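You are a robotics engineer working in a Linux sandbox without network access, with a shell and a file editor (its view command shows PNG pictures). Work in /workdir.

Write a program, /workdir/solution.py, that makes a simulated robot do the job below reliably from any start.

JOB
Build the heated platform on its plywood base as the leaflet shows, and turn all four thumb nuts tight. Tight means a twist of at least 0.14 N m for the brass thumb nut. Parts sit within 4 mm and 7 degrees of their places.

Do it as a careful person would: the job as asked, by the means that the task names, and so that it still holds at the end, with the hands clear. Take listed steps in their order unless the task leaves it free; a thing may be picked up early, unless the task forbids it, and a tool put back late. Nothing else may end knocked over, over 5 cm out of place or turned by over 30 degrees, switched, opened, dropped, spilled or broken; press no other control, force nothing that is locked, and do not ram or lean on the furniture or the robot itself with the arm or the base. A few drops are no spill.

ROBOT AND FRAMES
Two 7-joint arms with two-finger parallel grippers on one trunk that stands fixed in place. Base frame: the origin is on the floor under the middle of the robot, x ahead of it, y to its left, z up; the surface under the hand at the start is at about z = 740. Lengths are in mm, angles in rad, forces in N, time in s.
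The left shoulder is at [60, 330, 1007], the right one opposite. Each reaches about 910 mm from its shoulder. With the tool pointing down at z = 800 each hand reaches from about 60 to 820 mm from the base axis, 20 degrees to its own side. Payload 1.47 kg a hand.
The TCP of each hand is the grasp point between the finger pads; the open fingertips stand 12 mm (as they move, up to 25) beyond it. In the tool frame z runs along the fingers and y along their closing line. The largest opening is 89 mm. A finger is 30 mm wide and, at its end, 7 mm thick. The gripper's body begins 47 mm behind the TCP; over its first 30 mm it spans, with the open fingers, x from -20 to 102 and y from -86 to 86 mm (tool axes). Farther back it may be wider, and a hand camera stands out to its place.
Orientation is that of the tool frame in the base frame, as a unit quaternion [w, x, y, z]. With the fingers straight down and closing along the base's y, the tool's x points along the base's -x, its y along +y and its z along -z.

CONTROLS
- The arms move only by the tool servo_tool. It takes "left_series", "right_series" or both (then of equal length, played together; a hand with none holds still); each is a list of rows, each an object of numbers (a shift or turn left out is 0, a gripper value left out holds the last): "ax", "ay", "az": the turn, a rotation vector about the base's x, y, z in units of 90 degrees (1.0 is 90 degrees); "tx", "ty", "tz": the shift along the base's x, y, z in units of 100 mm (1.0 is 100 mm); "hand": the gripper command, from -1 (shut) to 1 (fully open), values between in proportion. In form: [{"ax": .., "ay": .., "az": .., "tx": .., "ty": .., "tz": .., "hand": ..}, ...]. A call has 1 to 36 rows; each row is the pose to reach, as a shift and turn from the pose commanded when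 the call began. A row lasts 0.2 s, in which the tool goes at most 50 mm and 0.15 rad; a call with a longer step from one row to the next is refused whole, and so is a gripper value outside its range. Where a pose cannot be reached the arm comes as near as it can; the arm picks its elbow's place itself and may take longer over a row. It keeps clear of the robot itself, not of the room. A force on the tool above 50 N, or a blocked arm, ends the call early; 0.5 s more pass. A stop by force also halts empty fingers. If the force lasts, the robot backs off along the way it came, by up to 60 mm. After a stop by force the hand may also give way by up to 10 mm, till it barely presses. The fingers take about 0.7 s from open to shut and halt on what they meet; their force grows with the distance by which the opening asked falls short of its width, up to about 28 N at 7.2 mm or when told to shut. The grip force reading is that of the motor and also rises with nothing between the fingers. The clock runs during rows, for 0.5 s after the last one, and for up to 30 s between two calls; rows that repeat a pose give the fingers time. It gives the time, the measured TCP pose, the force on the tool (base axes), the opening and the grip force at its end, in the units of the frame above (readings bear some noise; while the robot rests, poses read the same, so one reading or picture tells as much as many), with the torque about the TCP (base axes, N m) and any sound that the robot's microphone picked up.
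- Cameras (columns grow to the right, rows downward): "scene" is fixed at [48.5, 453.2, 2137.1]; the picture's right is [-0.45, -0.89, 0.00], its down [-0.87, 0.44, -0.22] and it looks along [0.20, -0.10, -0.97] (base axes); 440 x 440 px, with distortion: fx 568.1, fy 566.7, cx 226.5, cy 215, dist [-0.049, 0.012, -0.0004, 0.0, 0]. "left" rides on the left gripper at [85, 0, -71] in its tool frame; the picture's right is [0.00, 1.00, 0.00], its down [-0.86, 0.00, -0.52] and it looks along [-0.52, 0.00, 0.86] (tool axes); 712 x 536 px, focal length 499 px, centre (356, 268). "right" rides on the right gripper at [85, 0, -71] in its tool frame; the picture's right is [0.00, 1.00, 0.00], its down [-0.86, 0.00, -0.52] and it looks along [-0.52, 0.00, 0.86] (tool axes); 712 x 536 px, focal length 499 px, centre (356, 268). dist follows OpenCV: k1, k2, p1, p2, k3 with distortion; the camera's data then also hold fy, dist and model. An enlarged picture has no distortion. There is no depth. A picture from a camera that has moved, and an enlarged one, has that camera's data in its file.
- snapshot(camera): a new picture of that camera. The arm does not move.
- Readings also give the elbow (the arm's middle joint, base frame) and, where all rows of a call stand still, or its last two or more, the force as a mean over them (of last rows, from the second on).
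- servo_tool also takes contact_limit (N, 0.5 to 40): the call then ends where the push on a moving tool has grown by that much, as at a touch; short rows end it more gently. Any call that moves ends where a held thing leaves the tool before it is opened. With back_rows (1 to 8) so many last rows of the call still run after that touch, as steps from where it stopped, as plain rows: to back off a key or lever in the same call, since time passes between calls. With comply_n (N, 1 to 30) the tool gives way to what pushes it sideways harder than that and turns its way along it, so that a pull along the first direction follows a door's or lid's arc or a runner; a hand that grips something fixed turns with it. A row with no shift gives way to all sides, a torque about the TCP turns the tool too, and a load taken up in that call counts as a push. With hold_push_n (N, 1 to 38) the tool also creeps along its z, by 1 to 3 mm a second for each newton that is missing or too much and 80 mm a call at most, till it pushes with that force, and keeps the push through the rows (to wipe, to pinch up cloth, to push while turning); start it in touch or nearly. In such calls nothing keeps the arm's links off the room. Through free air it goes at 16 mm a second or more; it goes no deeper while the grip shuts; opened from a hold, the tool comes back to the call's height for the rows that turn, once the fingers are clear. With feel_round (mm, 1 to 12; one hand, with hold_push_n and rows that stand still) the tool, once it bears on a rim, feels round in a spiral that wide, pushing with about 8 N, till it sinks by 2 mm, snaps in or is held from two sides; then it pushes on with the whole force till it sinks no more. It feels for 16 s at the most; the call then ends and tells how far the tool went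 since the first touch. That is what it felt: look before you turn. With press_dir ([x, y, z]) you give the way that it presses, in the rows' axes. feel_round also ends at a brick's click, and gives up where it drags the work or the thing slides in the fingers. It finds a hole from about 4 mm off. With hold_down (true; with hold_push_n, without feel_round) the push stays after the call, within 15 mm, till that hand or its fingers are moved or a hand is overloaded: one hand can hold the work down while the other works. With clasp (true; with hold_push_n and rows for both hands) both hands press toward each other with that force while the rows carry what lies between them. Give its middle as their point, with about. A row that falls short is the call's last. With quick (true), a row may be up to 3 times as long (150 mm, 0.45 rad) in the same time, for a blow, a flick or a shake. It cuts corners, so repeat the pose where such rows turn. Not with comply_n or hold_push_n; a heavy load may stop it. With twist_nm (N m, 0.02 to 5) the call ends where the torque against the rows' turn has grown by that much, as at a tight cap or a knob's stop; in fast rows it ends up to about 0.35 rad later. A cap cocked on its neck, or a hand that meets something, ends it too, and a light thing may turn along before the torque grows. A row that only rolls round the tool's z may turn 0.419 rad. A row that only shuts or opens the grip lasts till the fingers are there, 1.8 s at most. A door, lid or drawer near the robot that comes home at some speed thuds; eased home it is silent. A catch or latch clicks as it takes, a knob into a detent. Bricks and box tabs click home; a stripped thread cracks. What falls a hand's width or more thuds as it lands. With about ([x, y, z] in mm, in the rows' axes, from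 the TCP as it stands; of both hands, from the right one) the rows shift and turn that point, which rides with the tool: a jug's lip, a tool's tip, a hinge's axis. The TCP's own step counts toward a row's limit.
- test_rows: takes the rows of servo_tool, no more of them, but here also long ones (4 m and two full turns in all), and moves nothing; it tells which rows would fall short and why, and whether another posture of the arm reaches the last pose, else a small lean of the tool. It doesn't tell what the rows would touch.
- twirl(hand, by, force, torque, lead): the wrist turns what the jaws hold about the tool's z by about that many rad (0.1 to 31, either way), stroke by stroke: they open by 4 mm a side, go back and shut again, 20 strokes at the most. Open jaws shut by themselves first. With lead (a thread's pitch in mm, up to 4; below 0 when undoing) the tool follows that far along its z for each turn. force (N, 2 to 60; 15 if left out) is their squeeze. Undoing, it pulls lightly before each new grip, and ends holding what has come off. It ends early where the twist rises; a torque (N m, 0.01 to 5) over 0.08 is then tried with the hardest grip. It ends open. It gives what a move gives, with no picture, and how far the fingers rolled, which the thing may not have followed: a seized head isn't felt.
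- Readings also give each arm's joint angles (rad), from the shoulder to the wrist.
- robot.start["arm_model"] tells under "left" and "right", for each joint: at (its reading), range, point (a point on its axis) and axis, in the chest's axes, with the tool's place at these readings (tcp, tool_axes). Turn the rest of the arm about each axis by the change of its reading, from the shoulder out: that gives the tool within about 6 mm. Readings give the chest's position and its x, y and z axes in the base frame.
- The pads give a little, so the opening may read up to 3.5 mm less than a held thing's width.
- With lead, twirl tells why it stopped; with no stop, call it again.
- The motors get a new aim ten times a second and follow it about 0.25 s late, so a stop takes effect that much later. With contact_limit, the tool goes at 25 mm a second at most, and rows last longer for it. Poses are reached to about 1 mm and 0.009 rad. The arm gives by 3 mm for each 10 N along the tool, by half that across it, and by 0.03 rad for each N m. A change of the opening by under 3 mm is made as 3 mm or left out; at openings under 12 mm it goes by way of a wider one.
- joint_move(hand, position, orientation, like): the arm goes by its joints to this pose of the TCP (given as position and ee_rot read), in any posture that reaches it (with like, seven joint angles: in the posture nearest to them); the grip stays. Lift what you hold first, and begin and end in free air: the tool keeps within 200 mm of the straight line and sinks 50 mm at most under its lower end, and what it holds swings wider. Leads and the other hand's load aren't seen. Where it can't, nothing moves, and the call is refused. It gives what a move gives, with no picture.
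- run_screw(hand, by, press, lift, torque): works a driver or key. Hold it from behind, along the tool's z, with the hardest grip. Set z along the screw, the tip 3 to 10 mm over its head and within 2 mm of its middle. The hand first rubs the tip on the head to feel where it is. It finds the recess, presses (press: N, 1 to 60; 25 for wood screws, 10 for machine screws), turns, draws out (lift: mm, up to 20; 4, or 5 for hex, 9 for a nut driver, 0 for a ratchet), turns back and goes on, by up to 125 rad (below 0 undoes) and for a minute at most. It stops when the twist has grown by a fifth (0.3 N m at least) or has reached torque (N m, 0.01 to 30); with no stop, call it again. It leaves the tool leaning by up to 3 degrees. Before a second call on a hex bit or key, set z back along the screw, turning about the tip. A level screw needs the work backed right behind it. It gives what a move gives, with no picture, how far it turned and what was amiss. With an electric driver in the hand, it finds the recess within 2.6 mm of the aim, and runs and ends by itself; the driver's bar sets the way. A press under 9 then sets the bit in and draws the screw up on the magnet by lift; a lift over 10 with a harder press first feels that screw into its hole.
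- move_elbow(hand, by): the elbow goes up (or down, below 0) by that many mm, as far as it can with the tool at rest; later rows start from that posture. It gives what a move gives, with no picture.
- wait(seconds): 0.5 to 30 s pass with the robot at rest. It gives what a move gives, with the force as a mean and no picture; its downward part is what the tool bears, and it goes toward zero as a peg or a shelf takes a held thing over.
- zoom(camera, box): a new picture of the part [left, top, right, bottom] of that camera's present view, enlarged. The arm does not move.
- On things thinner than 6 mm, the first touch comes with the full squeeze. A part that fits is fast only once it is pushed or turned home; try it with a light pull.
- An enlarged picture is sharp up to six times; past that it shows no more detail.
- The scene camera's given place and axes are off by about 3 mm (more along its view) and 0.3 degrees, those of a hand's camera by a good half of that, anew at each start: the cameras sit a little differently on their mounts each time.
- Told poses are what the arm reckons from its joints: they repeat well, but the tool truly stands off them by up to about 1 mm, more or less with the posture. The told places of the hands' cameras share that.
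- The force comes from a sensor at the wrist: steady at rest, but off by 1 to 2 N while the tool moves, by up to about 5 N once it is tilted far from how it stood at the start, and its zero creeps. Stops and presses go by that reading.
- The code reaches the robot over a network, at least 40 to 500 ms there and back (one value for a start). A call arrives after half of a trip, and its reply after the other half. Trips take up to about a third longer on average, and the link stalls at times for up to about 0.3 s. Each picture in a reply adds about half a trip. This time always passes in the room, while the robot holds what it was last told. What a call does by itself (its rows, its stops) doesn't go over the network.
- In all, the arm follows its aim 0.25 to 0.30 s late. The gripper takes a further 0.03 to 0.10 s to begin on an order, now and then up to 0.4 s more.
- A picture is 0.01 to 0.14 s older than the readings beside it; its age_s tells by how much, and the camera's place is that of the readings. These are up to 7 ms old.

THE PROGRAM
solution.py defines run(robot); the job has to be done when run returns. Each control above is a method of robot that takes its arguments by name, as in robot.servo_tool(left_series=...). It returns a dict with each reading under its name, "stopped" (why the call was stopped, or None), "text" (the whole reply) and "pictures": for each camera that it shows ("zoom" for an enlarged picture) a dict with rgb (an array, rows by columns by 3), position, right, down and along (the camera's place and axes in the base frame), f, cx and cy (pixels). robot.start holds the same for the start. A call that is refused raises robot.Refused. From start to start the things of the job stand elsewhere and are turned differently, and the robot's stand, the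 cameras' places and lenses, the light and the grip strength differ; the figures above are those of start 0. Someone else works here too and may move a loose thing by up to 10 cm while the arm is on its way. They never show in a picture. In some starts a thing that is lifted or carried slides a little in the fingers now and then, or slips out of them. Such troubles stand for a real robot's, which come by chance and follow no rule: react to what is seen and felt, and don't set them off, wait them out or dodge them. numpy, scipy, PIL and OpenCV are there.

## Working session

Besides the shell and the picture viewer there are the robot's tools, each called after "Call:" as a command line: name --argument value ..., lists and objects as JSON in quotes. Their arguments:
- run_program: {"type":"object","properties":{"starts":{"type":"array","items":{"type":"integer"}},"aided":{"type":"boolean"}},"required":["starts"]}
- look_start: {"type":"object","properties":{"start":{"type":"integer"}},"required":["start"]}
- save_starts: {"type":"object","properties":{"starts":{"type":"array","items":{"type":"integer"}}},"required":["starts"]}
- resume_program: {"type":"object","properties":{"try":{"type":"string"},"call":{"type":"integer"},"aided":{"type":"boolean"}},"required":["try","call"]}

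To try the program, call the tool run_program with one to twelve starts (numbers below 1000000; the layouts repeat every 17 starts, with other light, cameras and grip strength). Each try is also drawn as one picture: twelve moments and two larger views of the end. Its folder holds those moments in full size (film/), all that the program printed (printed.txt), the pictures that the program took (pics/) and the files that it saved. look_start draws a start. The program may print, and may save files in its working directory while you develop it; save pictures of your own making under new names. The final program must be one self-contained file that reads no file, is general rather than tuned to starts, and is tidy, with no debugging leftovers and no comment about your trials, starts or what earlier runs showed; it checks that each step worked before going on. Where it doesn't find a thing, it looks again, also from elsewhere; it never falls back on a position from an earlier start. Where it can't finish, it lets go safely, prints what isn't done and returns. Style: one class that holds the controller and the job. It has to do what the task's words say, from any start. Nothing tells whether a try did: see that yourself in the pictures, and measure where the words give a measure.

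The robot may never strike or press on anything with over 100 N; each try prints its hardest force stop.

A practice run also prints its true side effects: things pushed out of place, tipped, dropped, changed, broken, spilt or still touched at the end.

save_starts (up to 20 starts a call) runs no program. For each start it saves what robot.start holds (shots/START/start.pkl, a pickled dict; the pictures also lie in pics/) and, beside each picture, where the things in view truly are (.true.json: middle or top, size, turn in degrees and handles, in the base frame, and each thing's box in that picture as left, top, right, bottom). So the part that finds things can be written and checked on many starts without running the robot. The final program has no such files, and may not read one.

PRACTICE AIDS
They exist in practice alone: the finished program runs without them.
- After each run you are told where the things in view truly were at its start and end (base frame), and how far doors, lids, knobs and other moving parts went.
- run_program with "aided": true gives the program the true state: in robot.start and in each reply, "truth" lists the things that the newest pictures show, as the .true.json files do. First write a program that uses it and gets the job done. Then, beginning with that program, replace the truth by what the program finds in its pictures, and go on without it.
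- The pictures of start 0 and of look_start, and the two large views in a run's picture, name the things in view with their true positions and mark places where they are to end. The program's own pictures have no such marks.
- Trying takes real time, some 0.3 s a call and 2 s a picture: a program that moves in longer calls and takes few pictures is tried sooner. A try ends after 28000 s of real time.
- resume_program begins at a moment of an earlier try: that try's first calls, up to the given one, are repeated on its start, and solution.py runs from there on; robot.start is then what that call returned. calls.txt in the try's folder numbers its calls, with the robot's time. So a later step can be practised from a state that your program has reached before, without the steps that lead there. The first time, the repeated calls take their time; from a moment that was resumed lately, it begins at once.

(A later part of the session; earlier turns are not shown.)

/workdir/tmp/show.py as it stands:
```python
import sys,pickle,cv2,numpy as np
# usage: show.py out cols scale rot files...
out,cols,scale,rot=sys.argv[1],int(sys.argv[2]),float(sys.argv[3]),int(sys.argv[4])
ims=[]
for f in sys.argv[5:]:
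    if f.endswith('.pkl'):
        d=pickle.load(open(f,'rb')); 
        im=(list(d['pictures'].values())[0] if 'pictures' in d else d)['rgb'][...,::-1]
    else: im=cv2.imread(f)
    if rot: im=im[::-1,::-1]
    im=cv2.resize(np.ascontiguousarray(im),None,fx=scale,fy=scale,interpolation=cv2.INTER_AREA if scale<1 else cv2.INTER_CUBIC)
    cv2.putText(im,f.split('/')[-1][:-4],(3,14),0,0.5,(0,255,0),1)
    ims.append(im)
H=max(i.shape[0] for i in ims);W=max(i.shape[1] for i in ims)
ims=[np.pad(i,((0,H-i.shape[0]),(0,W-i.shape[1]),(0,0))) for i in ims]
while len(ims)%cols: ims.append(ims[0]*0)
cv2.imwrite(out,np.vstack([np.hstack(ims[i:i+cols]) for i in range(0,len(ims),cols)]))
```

Call:
run_program --starts '[6,7,8,9,10,11,12,13,14,15,16]'

```text
start 6: the program ran to its end; ended at 18 s after 10 calls; force stops 0; side effects: none; picture: runs/009_start6/film.png
truly, at the start (base frame, mm): platform wall middle [631.0, 452.0, 767.0], turned -90.0 degrees; clamp bar middle [385.0, 252.0, 755.0], turned -90.0 degrees; idler roller middle [508.0, 355.0, 769.0], turned -90.0 degrees; platform wall middle [631.0, -72.0, 767.0], turned -90.0 degrees; clamp bar middle [387.0, 102.0, 755.0], turned -78.0 degrees; geared roller middle [514.0, 25.0, 769.0], turned -90.0 degrees; nylon spacer middle [402.0, 383.0, 761.0], turned -105.0 degrees; bearing block middle [567.0, 398.0, 761.0], turned 127.0 degrees; nylon spacer middle [402.0, 578.0, 761.0], turned 65.0 degrees; bearing block middle [513.0, 425.0, 761.0], turned -82.0 degrees; nylon spacer middle [444.0, 574.0, 761.0], turned 29.0 degrees; bearing block middle [493.0, 604.0, 746.0], turned 174.0 degrees; nylon spacer middle [389.0, 485.0, 761.0], turned -90.0 degrees; bearing block middle [427.0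, 495.0, 761.0], turned 64.0 degrees; platform heater middle [539.0, 500.0, 768.0], turned -90.0 degrees; roller motor middle [574.0, -147.0, 765.0], turned -134.0 degrees
truly, at the end (base frame, mm): clamp bar middle [385.0, 252.0, 755.0], turned -90.0 degrees; idler roller middle [508.0, 355.0, 769.0], turned -90.0 degrees; platform wall middle [631.0, -72.0, 767.0], turned -90.0 degrees; clamp bar middle [387.0, 102.0, 755.0], turned -78.0 degrees; geared roller middle [514.0, 25.0, 769.0], turned -90.0 degrees; nylon spacer middle [402.0, 383.0, 761.0], turned -105.0 degrees; nylon spacer middle [402.0, 578.0, 761.0], turned 65.0 degrees; nylon spacer middle [444.0, 574.0, 761.0], turned 29.0 degrees; bearing block middle [493.0, 604.0, 746.0], turned 174.0 degrees; nylon spacer middle [389.0, 485.0, 761.0], turned -90.0 degrees; bearing block middle [427.0, 495.0, 761.0], turned 64.0 degrees; platform heater middle [539.0, 500.0, 768.0], turned -90.0 degrees; roller motor middle [574.0, -147.0, 765.0], turned -134.0 degrees; brass thumb nut middle [467.0, -193.0, 756.0], turned -179.0 degrees; brass thumb nut middle [519.0, -62.0, 756.0], turned 56.0 degrees; brass thumb nut middle [571.0, -18.0, 756.0], turned -163.0 degrees

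start 7: the program ran to its end; ended at 15 s after 10 calls; force stops 0; side effects: none; picture: runs/009_start7/film.png
truly, at the start (base frame, mm): platform wall middle [631.0, 652.0, 767.0], turned -90.0 degrees; clamp bar middle [385.0, 452.0, 755.0], turned -90.0 degrees; idler roller middle [508.0, 555.0, 769.0], turned -90.0 degrees; platform wall middle [631.0, 128.0, 767.0], turned -90.0 degrees; clamp bar middle [422.0, 335.0, 755.0], turned 85.0 degrees; geared roller middle [514.0, 225.0, 769.0], turned -90.0 degrees; nylon spacer middle [461.0, 775.0, 761.0], turned 170.0 degrees; bearing block middle [679.0, 610.0, 750.0], turned 18.0 degrees; nylon spacer middle [389.0, 587.0, 761.0], turned 23.0 degrees; bearing block middle [494.0, 586.0, 761.0], turned -30.0 degrees; nylon spacer middle [425.0, 772.0, 761.0], turned -24.0 degrees; bearing block middle [539.0, 585.0, 761.0], turned -94.0 degrees; nylon spacer middle [426.0, 668.0, 761.0], turned 141.0 degrees; bearing block middle [535.0, 620.0, 761.0], turned -138.0 degrees; platform heater middle [539.0, 700.0, 768.0], turned -90.0 degrees; roller motor middle [576.0, 80.0, 765.0], turned 93.0 degrees
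truly, at the end (base frame, mm): platform wall middle [631.0, 652.0, 767.0], turned -90.0 degrees; clamp bar middle [385.0, 452.0, 755.0], turned -90.0 degrees; idler roller middle [508.0, 555.0, 769.0], turned -90.0 degrees; platform wall middle [631.0, 128.0, 767.0], turned -90.0 degrees; clamp bar middle [422.0, 335.0, 755.0], turned 85.0 degrees; geared roller middle [514.0, 225.0, 769.0], turned -90.0 degrees; nylon spacer middle [461.0, 775.0, 761.0], turned 170.0 degrees; bearing block middle [679.0, 610.0, 750.0], turned 18.0 degrees; nylon spacer middle [389.0, 587.0, 761.0], turned 23.0 degrees; bearing block middle [494.0, 586.0, 761.0], turned -30.0 degrees; nylon spacer middle [425.0, 772.0, 761.0], turned -24.0 degrees; bearing block middle [539.0, 585.0, 761.0], turned -94.0 degrees; nylon spacer middle [426.0, 668.0, 761.0], turned 141.0 degrees; bearing block middle [535.0, 620.0, 761.0], turned -138.0 degrees; platform heater middle [539.0, 700.0, 768.0], turned -90.0 degrees; roller motor middle [576.0, 80.0, 765.0], turned 93.0 degrees

start 8: the program ran to its end; ended at 15 s after 10 calls; force stops 0; side effects: none; picture: runs/009_start8/film.png
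truly, at the start (base frame, mm): platform wall middle [631.0, 452.0, 767.0], turned -90.0 degrees; clamp bar middle [402.0, 304.0, 755.0], turned 63.0 degrees; idler roller middle [508.0, 355.0, 769.0], turned -90.0 degrees; platform wall middle [631.0, -72.0, 767.0], turned -90.0 degrees; clamp bar middle [381.0, 94.0, 755.0], turned 35.0 degrees; geared roller middle [513.0, 25.0, 769.0], turned -90.0 degrees; nylon spacer middle [435.0, 563.0, 761.0], turned -177.0 degrees; bearing block middle [572.0, 389.0, 761.0], turned -179.0 degrees; nylon spacer middle [474.0, 575.0, 761.0], turned -44.0 degrees; bearing block middle [488.0, 410.0, 761.0], turned -154.0 degrees; nylon spacer middle [403.0, 568.0, 761.0], turned 171.0 degrees; bearing block middle [453.0, 425.0, 761.0], turned -96.0 degrees; nylon spacer middle [409.0, 488.0, 761.0], turned 28.0 degrees; bearing block middle [450.0, 527.0, 761.0], turned -105.0 degrees; platform heater middle [539.0, 500.0, 768.0], turned -90.0 degrees; roller motor middle [547.0, -96.0, 765.0], turned -64.0 degrees
truly, at the end (base frame, mm): platform wall middle [631.0, 452.0, 767.0], turned -90.0 degrees; clamp bar middle [402.0, 304.0, 755.0], turned 63.0 degrees; idler roller middle [508.0, 355.0, 769.0], turned -90.0 degrees; platform wall middle [631.0, -72.0, 767.0], turned -90.0 degrees; clamp bar middle [381.0, 94.0, 755.0], turned 35.0 degrees; geared roller middle [513.0, 25.0, 769.0], turned -90.0 degrees; nylon spacer middle [435.0, 563.0, 761.0], turned -177.0 degrees; bearing block middle [572.0, 389.0, 761.0], turned -179.0 degrees; nylon spacer middle [474.0, 575.0, 761.0], turned -44.0 degrees; bearing block middle [488.0, 410.0, 761.0], turned -154.0 degrees; nylon spacer middle [403.0, 568.0, 761.0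], turned 171.0 degrees; bearing block middle [453.0, 425.0, 761.0], turned -96.0 degrees; nylon spacer middle [409.0, 488.0, 761.0], turned 28.0 degrees; bearing block middle [450.0, 527.0, 761.0], turned -105.0 degrees; platform heater middle [539.0, 500.0, 768.0], turned -90.0 degrees; roller motor middle [547.0, -96.0, 765.0], turned -64.0 degrees

start 9: the program ran to its end; ended at 20 s after 10 calls; force stops 0; side effects: none; picture: runs/009_start9/film.png
truly, at the start (base frame, mm): platform wall middle [631.0, 602.0, 767.0], turned -90.0 degrees; clamp bar middle [372.0, 472.0, 755.0], turned -61.0 degrees; idler roller middle [508.0, 505.0, 769.0], turned -90.0 degrees; platform wall middle [631.0, 78.0, 767.0], turned -90.0 degrees; clamp bar middle [385.0, 337.0, 755.0], turned 127.0 degrees; geared roller middle [514.0, 175.0, 769.0], turned -90.0 degrees; nylon spacer middle [404.0, 727.0, 761.0], turned 5.0 degrees; bearing block middle [673.0, 557.0, 751.0], turned 38.0 degrees; nylon spacer middle [485.0, 557.0, 761.0], turned -92.0 degrees; bearing block middle [418.0, 600.0, 761.0], turned -124.0 degrees; nylon spacer middle [526.0, 727.0, 761.0], turned 150.0 degrees; bearing block middle [457.0, 598.0, 761.0], turned 71.0 degrees; nylon spacer middle [392.0, 649.0, 761.0], turned 8.0 degrees; bearing block middle [400.0, 559.0, 761.0], turned -118.0 degrees; platform heater middle [539.0, 650.0, 768.0], turned -90.0 degrees; roller motor middle [597.0, 29.0, 765.0], turned -2.0 degrees
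truly, at the end (base frame, mm): platform wall middle [631.0, 602.0, 767.0], turned -90.0 degrees; clamp bar middle [372.0, 472.0, 755.0], turned -61.0 degrees; idler roller middle [508.0, 505.0, 769.0], turned -90.0 degrees; platform wall middle [631.0, 78.0, 767.0], turned -90.0 degrees; clamp bar middle [385.0, 337.0, 755.0], turned 127.0 degrees; geared roller middle [514.0, 175.0, 769.0], turned -90.0 degrees; nylon spacer middle [404.0, 727.0, 761.0], turned 5.0 degrees; bearing block middle [673.0, 557.0, 751.0], turned 38.0 degrees; nylon spacer middle [485.0, 557.0, 761.0], turned -92.0 degrees; bearing block middle [418.0, 600.0, 761.0], turned -124.0 degrees; nylon spacer middle [526.0, 727.0, 761.0], turned 150.0 degrees; bearing block middle [457.0, 598.0, 761.0], turned 71.0 degrees; nylon spacer middle [392.0, 649.0, 761.0], turned 8.0 degrees; bearing block middle [400.0, 559.0, 761.0], turned -118.0 degrees; platform heater middle [539.0, 650.0, 768.0], turned -90.0 degrees; roller motor middle [597.0, 29.0, 765.0], turned -2.0 degrees

start 10: the program ran to its end; ended at 17 s after 10 calls; force stops 0; side effects: none; picture: runs/009_start10/film.png
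truly, at the start (base frame, mm): platform wall middle [631.0, 602.0, 767.0], turned -90.0 degrees; clamp bar middle [373.0, 447.0, 755.0], turned -51.0 degrees; idler roller middle [508.0, 505.0, 769.0], turned -90.0 degrees; platform wall middle [631.0, 78.0, 767.0], turned -90.0 degrees; clamp bar middle [369.0, 220.0, 755.0], turned -85.0 degrees; geared roller middle [513.0, 175.0, 769.0], turned -90.0 degrees; nylon spacer middle [441.0, 685.0, 761.0], turned -90.0 degrees; bearing block middle [588.0, 541.0, 761.0], turned 127.0 degrees; nylon spacer middle [428.0, 635.0, 761.0], turned 111.0 degrees; bearing block middle [394.0, 541.0, 761.0], turned -20.0 degrees; nylon spacer middle [389.0, 685.0, 761.0], turned -90.0 degrees; bearing block middle [468.0, 565.0, 761.0], turned -179.0 degrees; nylon spacer middle [460.0, 636.0, 761.0], turned 179.0 degrees; bearing block middle [403.0, 579.0, 761.0], turned -67.0 degrees; platform heater middle [539.0, 650.0, 768.0], turned -90.0 degrees; roller motor middle [383.0, 52.0, 765.0], turned 108.0 degrees
truly, at the end (base frame, mm): platform wall middle [631.0, 602.0, 767.0], turned -90.0 degrees; clamp bar middle [373.0, 447.0, 755.0], turned -51.0 degrees; idler roller middle [508.0, 505.0, 769.0], turned -90.0 degrees; platform wall middle [631.0, 78.0, 767.0], turned -90.0 degrees; clamp bar middle [369.0, 220.0, 755.0], turned -85.0 degrees; geared roller middle [513.0, 175.0, 769.0], turned -90.0 degrees; nylon spacer middle [441.0, 685.0, 761.0], turned -90.0 degrees; bearing block middle [588.0, 541.0, 761.0], turned 127.0 degrees; nylon spacer middle [428.0, 635.0, 761.0], turned 111.0 degrees; bearing block middle [394.0, 541.0, 761.0], turned -20.0 degrees; nylon spacer middle [389.0, 685.0, 761.0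], turned -90.0 degrees; bearing block middle [468.0, 565.0, 761.0], turned -179.0 degrees; nylon spacer middle [460.0, 636.0, 761.0], turned 179.0 degrees; bearing block middle [403.0, 579.0, 761.0], turned -67.0 degrees; platform heater middle [539.0, 650.0, 768.0], turned -90.0 degrees; roller motor middle [383.0, 52.0, 765.0], turned 108.0 degrees

start 11: the program ran to its end; ended at 16 s after 10 calls; force stops 0; side effects: none; picture: runs/009_start11/film.png
truly, at the start (base frame, mm): platform wall middle [731.0, 602.0, 767.0], turned -90.0 degrees; clamp bar middle [645.0, 493.0, 755.0], turned 158.0 degrees; idler roller middle [608.0, 505.0, 769.0], turned -90.0 degrees; platform wall middle [731.0, 78.0, 767.0], turned -90.0 degrees; clamp bar middle [485.0, 264.0, 755.0], turned -90.0 degrees; geared roller middle [613.0, 175.0, 769.0], turned -90.0 degrees; nylon spacer middle [637.0, 560.0, 761.0], turned -98.0 degrees; bearing block middle [673.0, 575.0, 761.0], turned -90.0 degrees; nylon spacer middle [540.0, 657.0, 761.0], turned -124.0 degrees; bearing block middle [568.0, 724.0, 761.0], turned 126.0 degrees; nylon spacer middle [496.0, 623.0, 761.0], turned -34.0 degrees; bearing block middle [514.0, 583.0, 761.0], turned 174.0 degrees; nylon spacer middle [511.0, 716.0, 761.0], turned -94.0 degrees; bearing block middle [582.0, 541.0, 761.0], turned -17.0 degrees; platform heater middle [639.0, 650.0, 768.0], turned -90.0 degrees; roller motor middle [509.0, -13.0, 765.0], turned -175.0 degrees
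truly, at the end (base frame, mm): platform wall middle [731.0, 602.0, 767.0], turned -90.0 degrees; clamp bar middle [645.0, 493.0, 755.0], turned 158.0 degrees; idler roller middle [608.0, 505.0, 769.0], turned -90.0 degrees; platform wall middle [731.0, 78.0, 767.0], turned -90.0 degrees; clamp bar middle [485.0, 264.0, 755.0], turned -90.0 degrees; geared roller middle [613.0, 175.0, 769.0], turned -90.0 degrees; nylon spacer middle [637.0, 560.0, 761.0], turned -98.0 degrees; bearing block middle [673.0, 575.0, 761.0], turned -90.0 degrees; nylon spacer middle [540.0, 657.0, 761.0], turned -124.0 degrees; bearing block middle [568.0, 724.0, 761.0], turned 126.0 degrees; nylon spacer middle [496.0, 623.0, 761.0], turned -34.0 degrees; bearing block middle [514.0, 583.0, 761.0], turned 174.0 degrees; nylon spacer middle [511.0, 716.0, 761.0], turned -94.0 degrees; bearing block middle [582.0, 541.0, 761.0], turned -17.0 degrees; platform heater middle [639.0, 650.0, 768.0], turned -90.0 degrees; roller motor middle [509.0, -13.0, 765.0], turned -175.0 degrees

start 12: the program ran to its end; ended at 20 s after 10 calls; force stops 0; side effects: none; picture: runs/009_start12/film.png
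truly, at the start (base frame, mm): platform wall middle [531.0, 552.0, 767.0], turned -90.0 degrees; clamp bar middle [270.0, 440.0, 755.0], turned 50.0 degrees; idler roller middle [408.0, 455.0, 769.0], turned -90.0 degrees; platform wall middle [531.0, 28.0, 767.0], turned -90.0 degrees; clamp bar middle [285.0, 214.0, 755.0], turned -90.0 degrees; geared roller middle [413.0, 125.0, 769.0], turned -90.0 degrees; nylon spacer middle [327.0, 635.0, 761.0], turned -14.0 degrees; bearing block middle [473.0, 525.0, 761.0], turned -90.0 degrees; nylon spacer middle [364.0, 671.0, 761.0], turned 49.0 degrees; bearing block middle [441.0, 493.0, 761.0], turned -147.0 degrees; nylon spacer middle [289.0, 635.0, 761.0], turned -90.0 degrees; bearing block middle [363.0, 515.0, 761.0], turned -1.0 degrees; nylon spacer middle [332.0, 582.0, 761.0], turned -128.0 degrees; bearing block middle [321.0, 542.0, 761.0], turned 35.0 degrees; platform heater middle [439.0, 600.0, 768.0], turned -90.0 degrees; roller motor middle [360.0, -108.0, 764.0], turned 25.0 degrees
truly, at the end (base frame, mm): platform wall middle [531.0, 552.0, 767.0], turned -90.0 degrees; idler roller middle [408.0, 455.0, 769.0], turned -90.0 degrees; platform wall middle [531.0, 28.0, 767.0], turned -90.0 degrees; clamp bar middle [285.0, 214.0, 755.0], turned -90.0 degrees; geared roller middle [413.0, 125.0, 769.0], turned -90.0 degrees; bearing block middle [473.0, 525.0, 761.0], turned -90.0 degrees; nylon spacer middle [364.0, 671.0, 761.0], turned 49.0 degrees; bearing block middle [441.0, 493.0, 761.0], turned -147.0 degrees; bearing block middle [363.0, 515.0, 761.0], turned -1.0 degrees; platform heater middle [439.0, 600.0, 768.0], turned -90.0 degrees; roller motor middle [360.0, -108.0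, 764.0], turned 25.0 degrees; brass thumb nut middle [264.0, 1.0, 756.0], turned -7.0 degrees; brass thumb nut middle [280.0, -44.0, 756.0], turned -66.0 degrees; brass thumb nut middle [400.0, 74.0, 756.0], turned -97.0 degrees; brass thumb nut middle [260.0, 87.0, 756.0], turned 27.0 degrees; platform base middle [430.0, 289.0, 777.0], turned -90.0 degrees

start 13: the program ran to its end; ended at 15 s after 10 calls; force stops 0; side effects: none; picture: runs/009_start13/film.png
truly, at the start (base frame, mm): platform wall middle [731.0, 502.0, 767.0], turned -90.0 degrees; clamp bar middle [507.0, 359.0, 755.0], turned -67.0 degrees; idler roller middle [608.0, 405.0, 769.0], turned -90.0 degrees; platform wall middle [731.0, -22.0, 767.0], turned -90.0 degrees; clamp bar middle [475.0, 129.0, 755.0], turned -87.0 degrees; geared roller middle [614.0, 75.0, 769.0], turned -90.0 degrees; nylon spacer middle [533.0, 472.0, 761.0], turned -40.0 degrees; bearing block middle [770.0, 430.0, 746.0], turned -130.0 degrees; nylon spacer middle [542.0, 625.0, 761.0], turned -144.0 degrees; bearing block middle [527.0, 510.0, 761.0], turned -173.0 degrees; nylon spacer middle [489.0, 585.0, 761.0], turned -90.0 degrees; bearing block middle [613.0, 439.0, 761.0], turned -46.0 degrees; nylon spacer middle [489.0, 535.0, 761.0], turned -90.0 degrees; bearing block middle [544.0, 552.0, 761.0], turned -121.0 degrees; platform heater middle [639.0, 550.0, 768.0], turned -90.0 degrees; roller motor middle [621.0, -115.0, 765.0], turned 25.0 degrees
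truly, at the end (base frame, mm): platform wall middle [731.0, 502.0, 767.0], turned -90.0 degrees; clamp bar middle [507.0, 359.0, 755.0], turned -67.0 degrees; idler roller middle [608.0, 405.0, 769.0], turned -90.0 degrees; platform wall middle [731.0, -22.0, 767.0], turned -90.0 degrees; clamp bar middle [475.0, 129.0, 755.0], turned -87.0 degrees; geared roller middle [614.0, 75.0, 769.0], turned -90.0 degrees; nylon spacer middle [533.0, 472.0, 761.0], turned -40.0 degrees; bearing block middle [770.0, 430.0, 746.0], turned -130.0 degrees; nylon spacer middle [542.0, 625.0, 761.0], turned -144.0 degrees; bearing block middle [527.0, 510.0, 761.0], turned -173.0 degrees; nylon spacer middle [489.0, 585.0, 761.0], turned -90.0 degrees; bearing block middle [613.0, 439.0, 761.0], turned -46.0 degrees; nylon spacer middle [489.0, 535.0, 761.0], turned -90.0 degrees; bearing block middle [544.0, 552.0, 761.0], turned -121.0 degrees; platform heater middle [639.0, 550.0, 768.0], turned -90.0 degrees; roller motor middle [621.0, -115.0, 765.0], turned 25.0 degrees

start 14: the program ran to its end; ended at 15 s after 10 calls; force stops 0; side effects: none; picture: runs/009_start14/film.png
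truly, at the start (base frame, mm): platform wall middle [681.0, 602.0, 767.0], turned -90.0 degrees; clamp bar middle [432.0, 437.0, 755.0], turned 66.0 degrees; idler roller middle [558.0, 505.0, 769.0], turned -90.0 degrees; platform wall middle [681.0, 78.0, 767.0], turned -90.0 degrees; clamp bar middle [418.0, 205.0, 755.0], turned -170.0 degrees; geared roller middle [564.0, 175.0, 769.0], turned -90.0 degrees; nylon spacer middle [450.0, 744.0, 747.0], turned -18.0 degrees; bearing block middle [717.0, 532.0, 751.0], turned 98.0 degrees; nylon spacer middle [505.0, 612.0, 761.0], turned -66.0 degrees; bearing block middle [558.0, 553.0, 761.0], turned 174.0 degrees; nylon spacer middle [476.0, 540.0, 761.0], turned -166.0 degrees; bearing block middle [439.0, 630.0, 761.0], turned -16.0 degrees; nylon spacer middle [488.0, 680.0, 761.0], turned 62.0 degrees; bearing block middle [443.0, 575.0, 761.0], turned 0.0 degrees; platform heater middle [589.0, 650.0, 768.0], turned -90.0 degrees; roller motor middle [418.0, -43.0, 765.0], turned 145.0 degrees
truly, at the end (base frame, mm): platform wall middle [681.0, 602.0, 767.0], turned -90.0 degrees; clamp bar middle [432.0, 437.0, 755.0], turned 66.0 degrees; idler roller middle [558.0, 505.0, 769.0], turned -90.0 degrees; platform wall middle [681.0, 78.0, 767.0], turned -90.0 degrees; clamp bar middle [418.0, 205.0, 755.0], turned -170.0 degrees; geared roller middle [564.0, 175.0, 769.0], turned -90.0 degrees; nylon spacer middle [450.0, 744.0, 747.0], turned -18.0 degrees; bearing block middle [717.0, 532.0, 751.0], turned 98.0 degrees; nylon spacer middle [505.0, 612.0, 761.0], turned -66.0 degrees; bearing block middle [558.0, 553.0, 761.0], turned 174.0 degrees; nylon spacer middle [476.0, 540.0, 761.0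], turned -166.0 degrees; bearing block middle [439.0, 630.0, 761.0], turned -16.0 degrees; nylon spacer middle [488.0, 680.0, 761.0], turned 62.0 degrees; bearing block middle [443.0, 575.0, 761.0], turned 0.0 degrees; platform heater middle [589.0, 650.0, 768.0], turned -90.0 degrees; roller motor middle [418.0, -43.0, 765.0], turned 145.0 degrees

start 15: the program ran to its end; ended at 16 s after 10 calls; force stops 0; side effects: none; picture: runs/009_start15/film.png
truly, at the start (base frame, mm): platform wall middle [581.0, 502.0, 767.0], turned -90.0 degrees; clamp bar middle [367.0, 385.0, 755.0], turned -101.0 degrees; idler roller middle [458.0, 405.0, 769.0], turned -90.0 degrees; platform wall middle [581.0, -22.0, 767.0], turned -90.0 degrees; clamp bar middle [351.0, 95.0, 755.0], turned 88.0 degrees; geared roller middle [463.0, 75.0, 769.0], turned -90.0 degrees; nylon spacer middle [416.0, 592.0, 761.0], turned 24.0 degrees; bearing block middle [615.0, 415.0, 751.0], turned -81.0 degrees; nylon spacer middle [361.0, 544.0, 761.0], turned 114.0 degrees; bearing block middle [463.0, 475.0, 761.0], turned -82.0 degrees; nylon spacer middle [423.0, 467.0, 761.0], turned -146.0 degrees; bearing block middle [380.0, 480.0, 761.0], turned -116.0 degrees; nylon spacer middle [339.0, 622.0, 761.0], turned -115.0 degrees; bearing block middle [343.0, 475.0, 761.0], turned 0.0 degrees; platform heater middle [489.0, 550.0, 768.0], turned -90.0 degrees; roller motor middle [471.0, -50.0, 765.0], turned -158.0 degrees
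truly, at the end (base frame, mm): platform wall middle [581.0, 502.0, 767.0], turned -90.0 degrees; clamp bar middle [367.0, 385.0, 755.0], turned -101.0 degrees; idler roller middle [458.0, 405.0, 769.0], turned -90.0 degrees; platform wall middle [581.0, -22.0, 767.0], turned -90.0 degrees; clamp bar middle [351.0, 95.0, 755.0], turned 88.0 degrees; geared roller middle [463.0, 75.0, 769.0], turned -90.0 degrees; nylon spacer middle [416.0, 592.0, 761.0], turned 24.0 degrees; bearing block middle [615.0, 415.0, 751.0], turned -81.0 degrees; nylon spacer middle [361.0, 544.0, 761.0], turned 114.0 degrees; bearing block middle [463.0, 475.0, 761.0], turned -82.0 degrees; nylon spacer middle [423.0, 467.0, 761.0], turned -146.0 degrees; bearing block middle [380.0, 480.0, 761.0], turned -116.0 degrees; nylon spacer middle [339.0, 622.0, 761.0], turned -115.0 degrees; bearing block middle [343.0, 475.0, 761.0], turned 0.0 degrees; platform heater middle [489.0, 550.0, 768.0], turned -90.0 degrees; roller motor middle [471.0, -50.0, 765.0], turned -158.0 degrees

start 16: the program ran to its end; ended at 19 s after 10 calls; force stops 0; side effects: none; picture: runs/009_start16/film.png
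truly, at the start (base frame, mm): platform wall middle [631.0, 602.0, 767.0], turned -90.0 degrees; clamp bar middle [377.0, 457.0, 755.0], turned -120.0 degrees; idler roller middle [508.0, 505.0, 769.0], turned -90.0 degrees; platform wall middle [631.0, 78.0, 767.0], turned -90.0 degrees; clamp bar middle [385.0, 264.0, 755.0], turned -90.0 degrees; geared roller middle [513.0, 175.0, 769.0], turned -90.0 degrees; nylon spacer middle [400.0, 729.0, 761.0], turned -108.0 degrees; bearing block middle [667.0, 557.0, 751.0], turned -136.0 degrees; nylon spacer middle [503.0, 575.0, 761.0], turned 120.0 degrees; bearing block middle [402.0, 543.0, 761.0], turned -113.0 degrees; nylon spacer middle [466.0, 662.0, 761.0], turned -98.0 degrees; bearing block middle [453.0, 575.0, 761.0], turned -96.0 degrees; nylon spacer middle [421.0, 668.0, 761.0], turned -34.0 degrees; bearing block middle [432.0, 627.0, 761.0], turned 124.0 degrees; platform heater middle [539.0, 650.0, 768.0], turned -90.0 degrees; roller motor middle [392.0, 16.0, 765.0], turned -116.0 degrees
truly, at the end (base frame, mm): platform wall middle [631.0, 602.0, 767.0], turned -90.0 degrees; clamp bar middle [377.0, 457.0, 755.0], turned -120.0 degrees; idler roller middle [508.0, 505.0, 769.0], turned -90.0 degrees; platform wall middle [631.0, 78.0, 767.0], turned -90.0 degrees; clamp bar middle [385.0, 264.0, 755.0], turned -90.0 degrees; geared roller middle [513.0, 175.0, 769.0], turned -90.0 degrees; nylon spacer middle [400.0, 729.0, 761.0], turned -108.0 degrees; bearing block middle [667.0, 557.0, 751.0], turned -136.0 degrees; nylon spacer middle [503.0, 575.0, 761.0], turned 120.0 degrees; bearing block middle [402.0, 543.0, 761.0], turned -113.0 degrees; nylon spacer middle [466.0, 662.0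, 761.0], turned -98.0 degrees; bearing block middle [453.0, 575.0, 761.0], turned -96.0 degrees; nylon spacer middle [421.0, 668.0, 761.0], turned -34.0 degrees; bearing block middle [432.0, 627.0, 761.0], turned 124.0 degrees; platform heater middle [539.0, 650.0, 768.0], turned -90.0 degrees; roller motor middle [392.0, 16.0, 765.0], turned -116.0 degrees
```

```bash
cd /workdir; cat runs/009*/printed.txt; python3 tmp/show.py tmp/a.png 4 0.68 0 runs/009_start{6,7,8,9,10,11,12,13}/sv{0,1}.pkl;  python3 tmp/show.py tmp/b.png 4 0.68 0 runs/009_start{14,15,16}/sv{0,1}.pkl runs/008_start{0,4}/sv{0,1}.pkl runs/009_start{11,7}/sv{2,3}.pkl runs/009_start{12,13}/leaf.pkl
```

```text
(no output)
```

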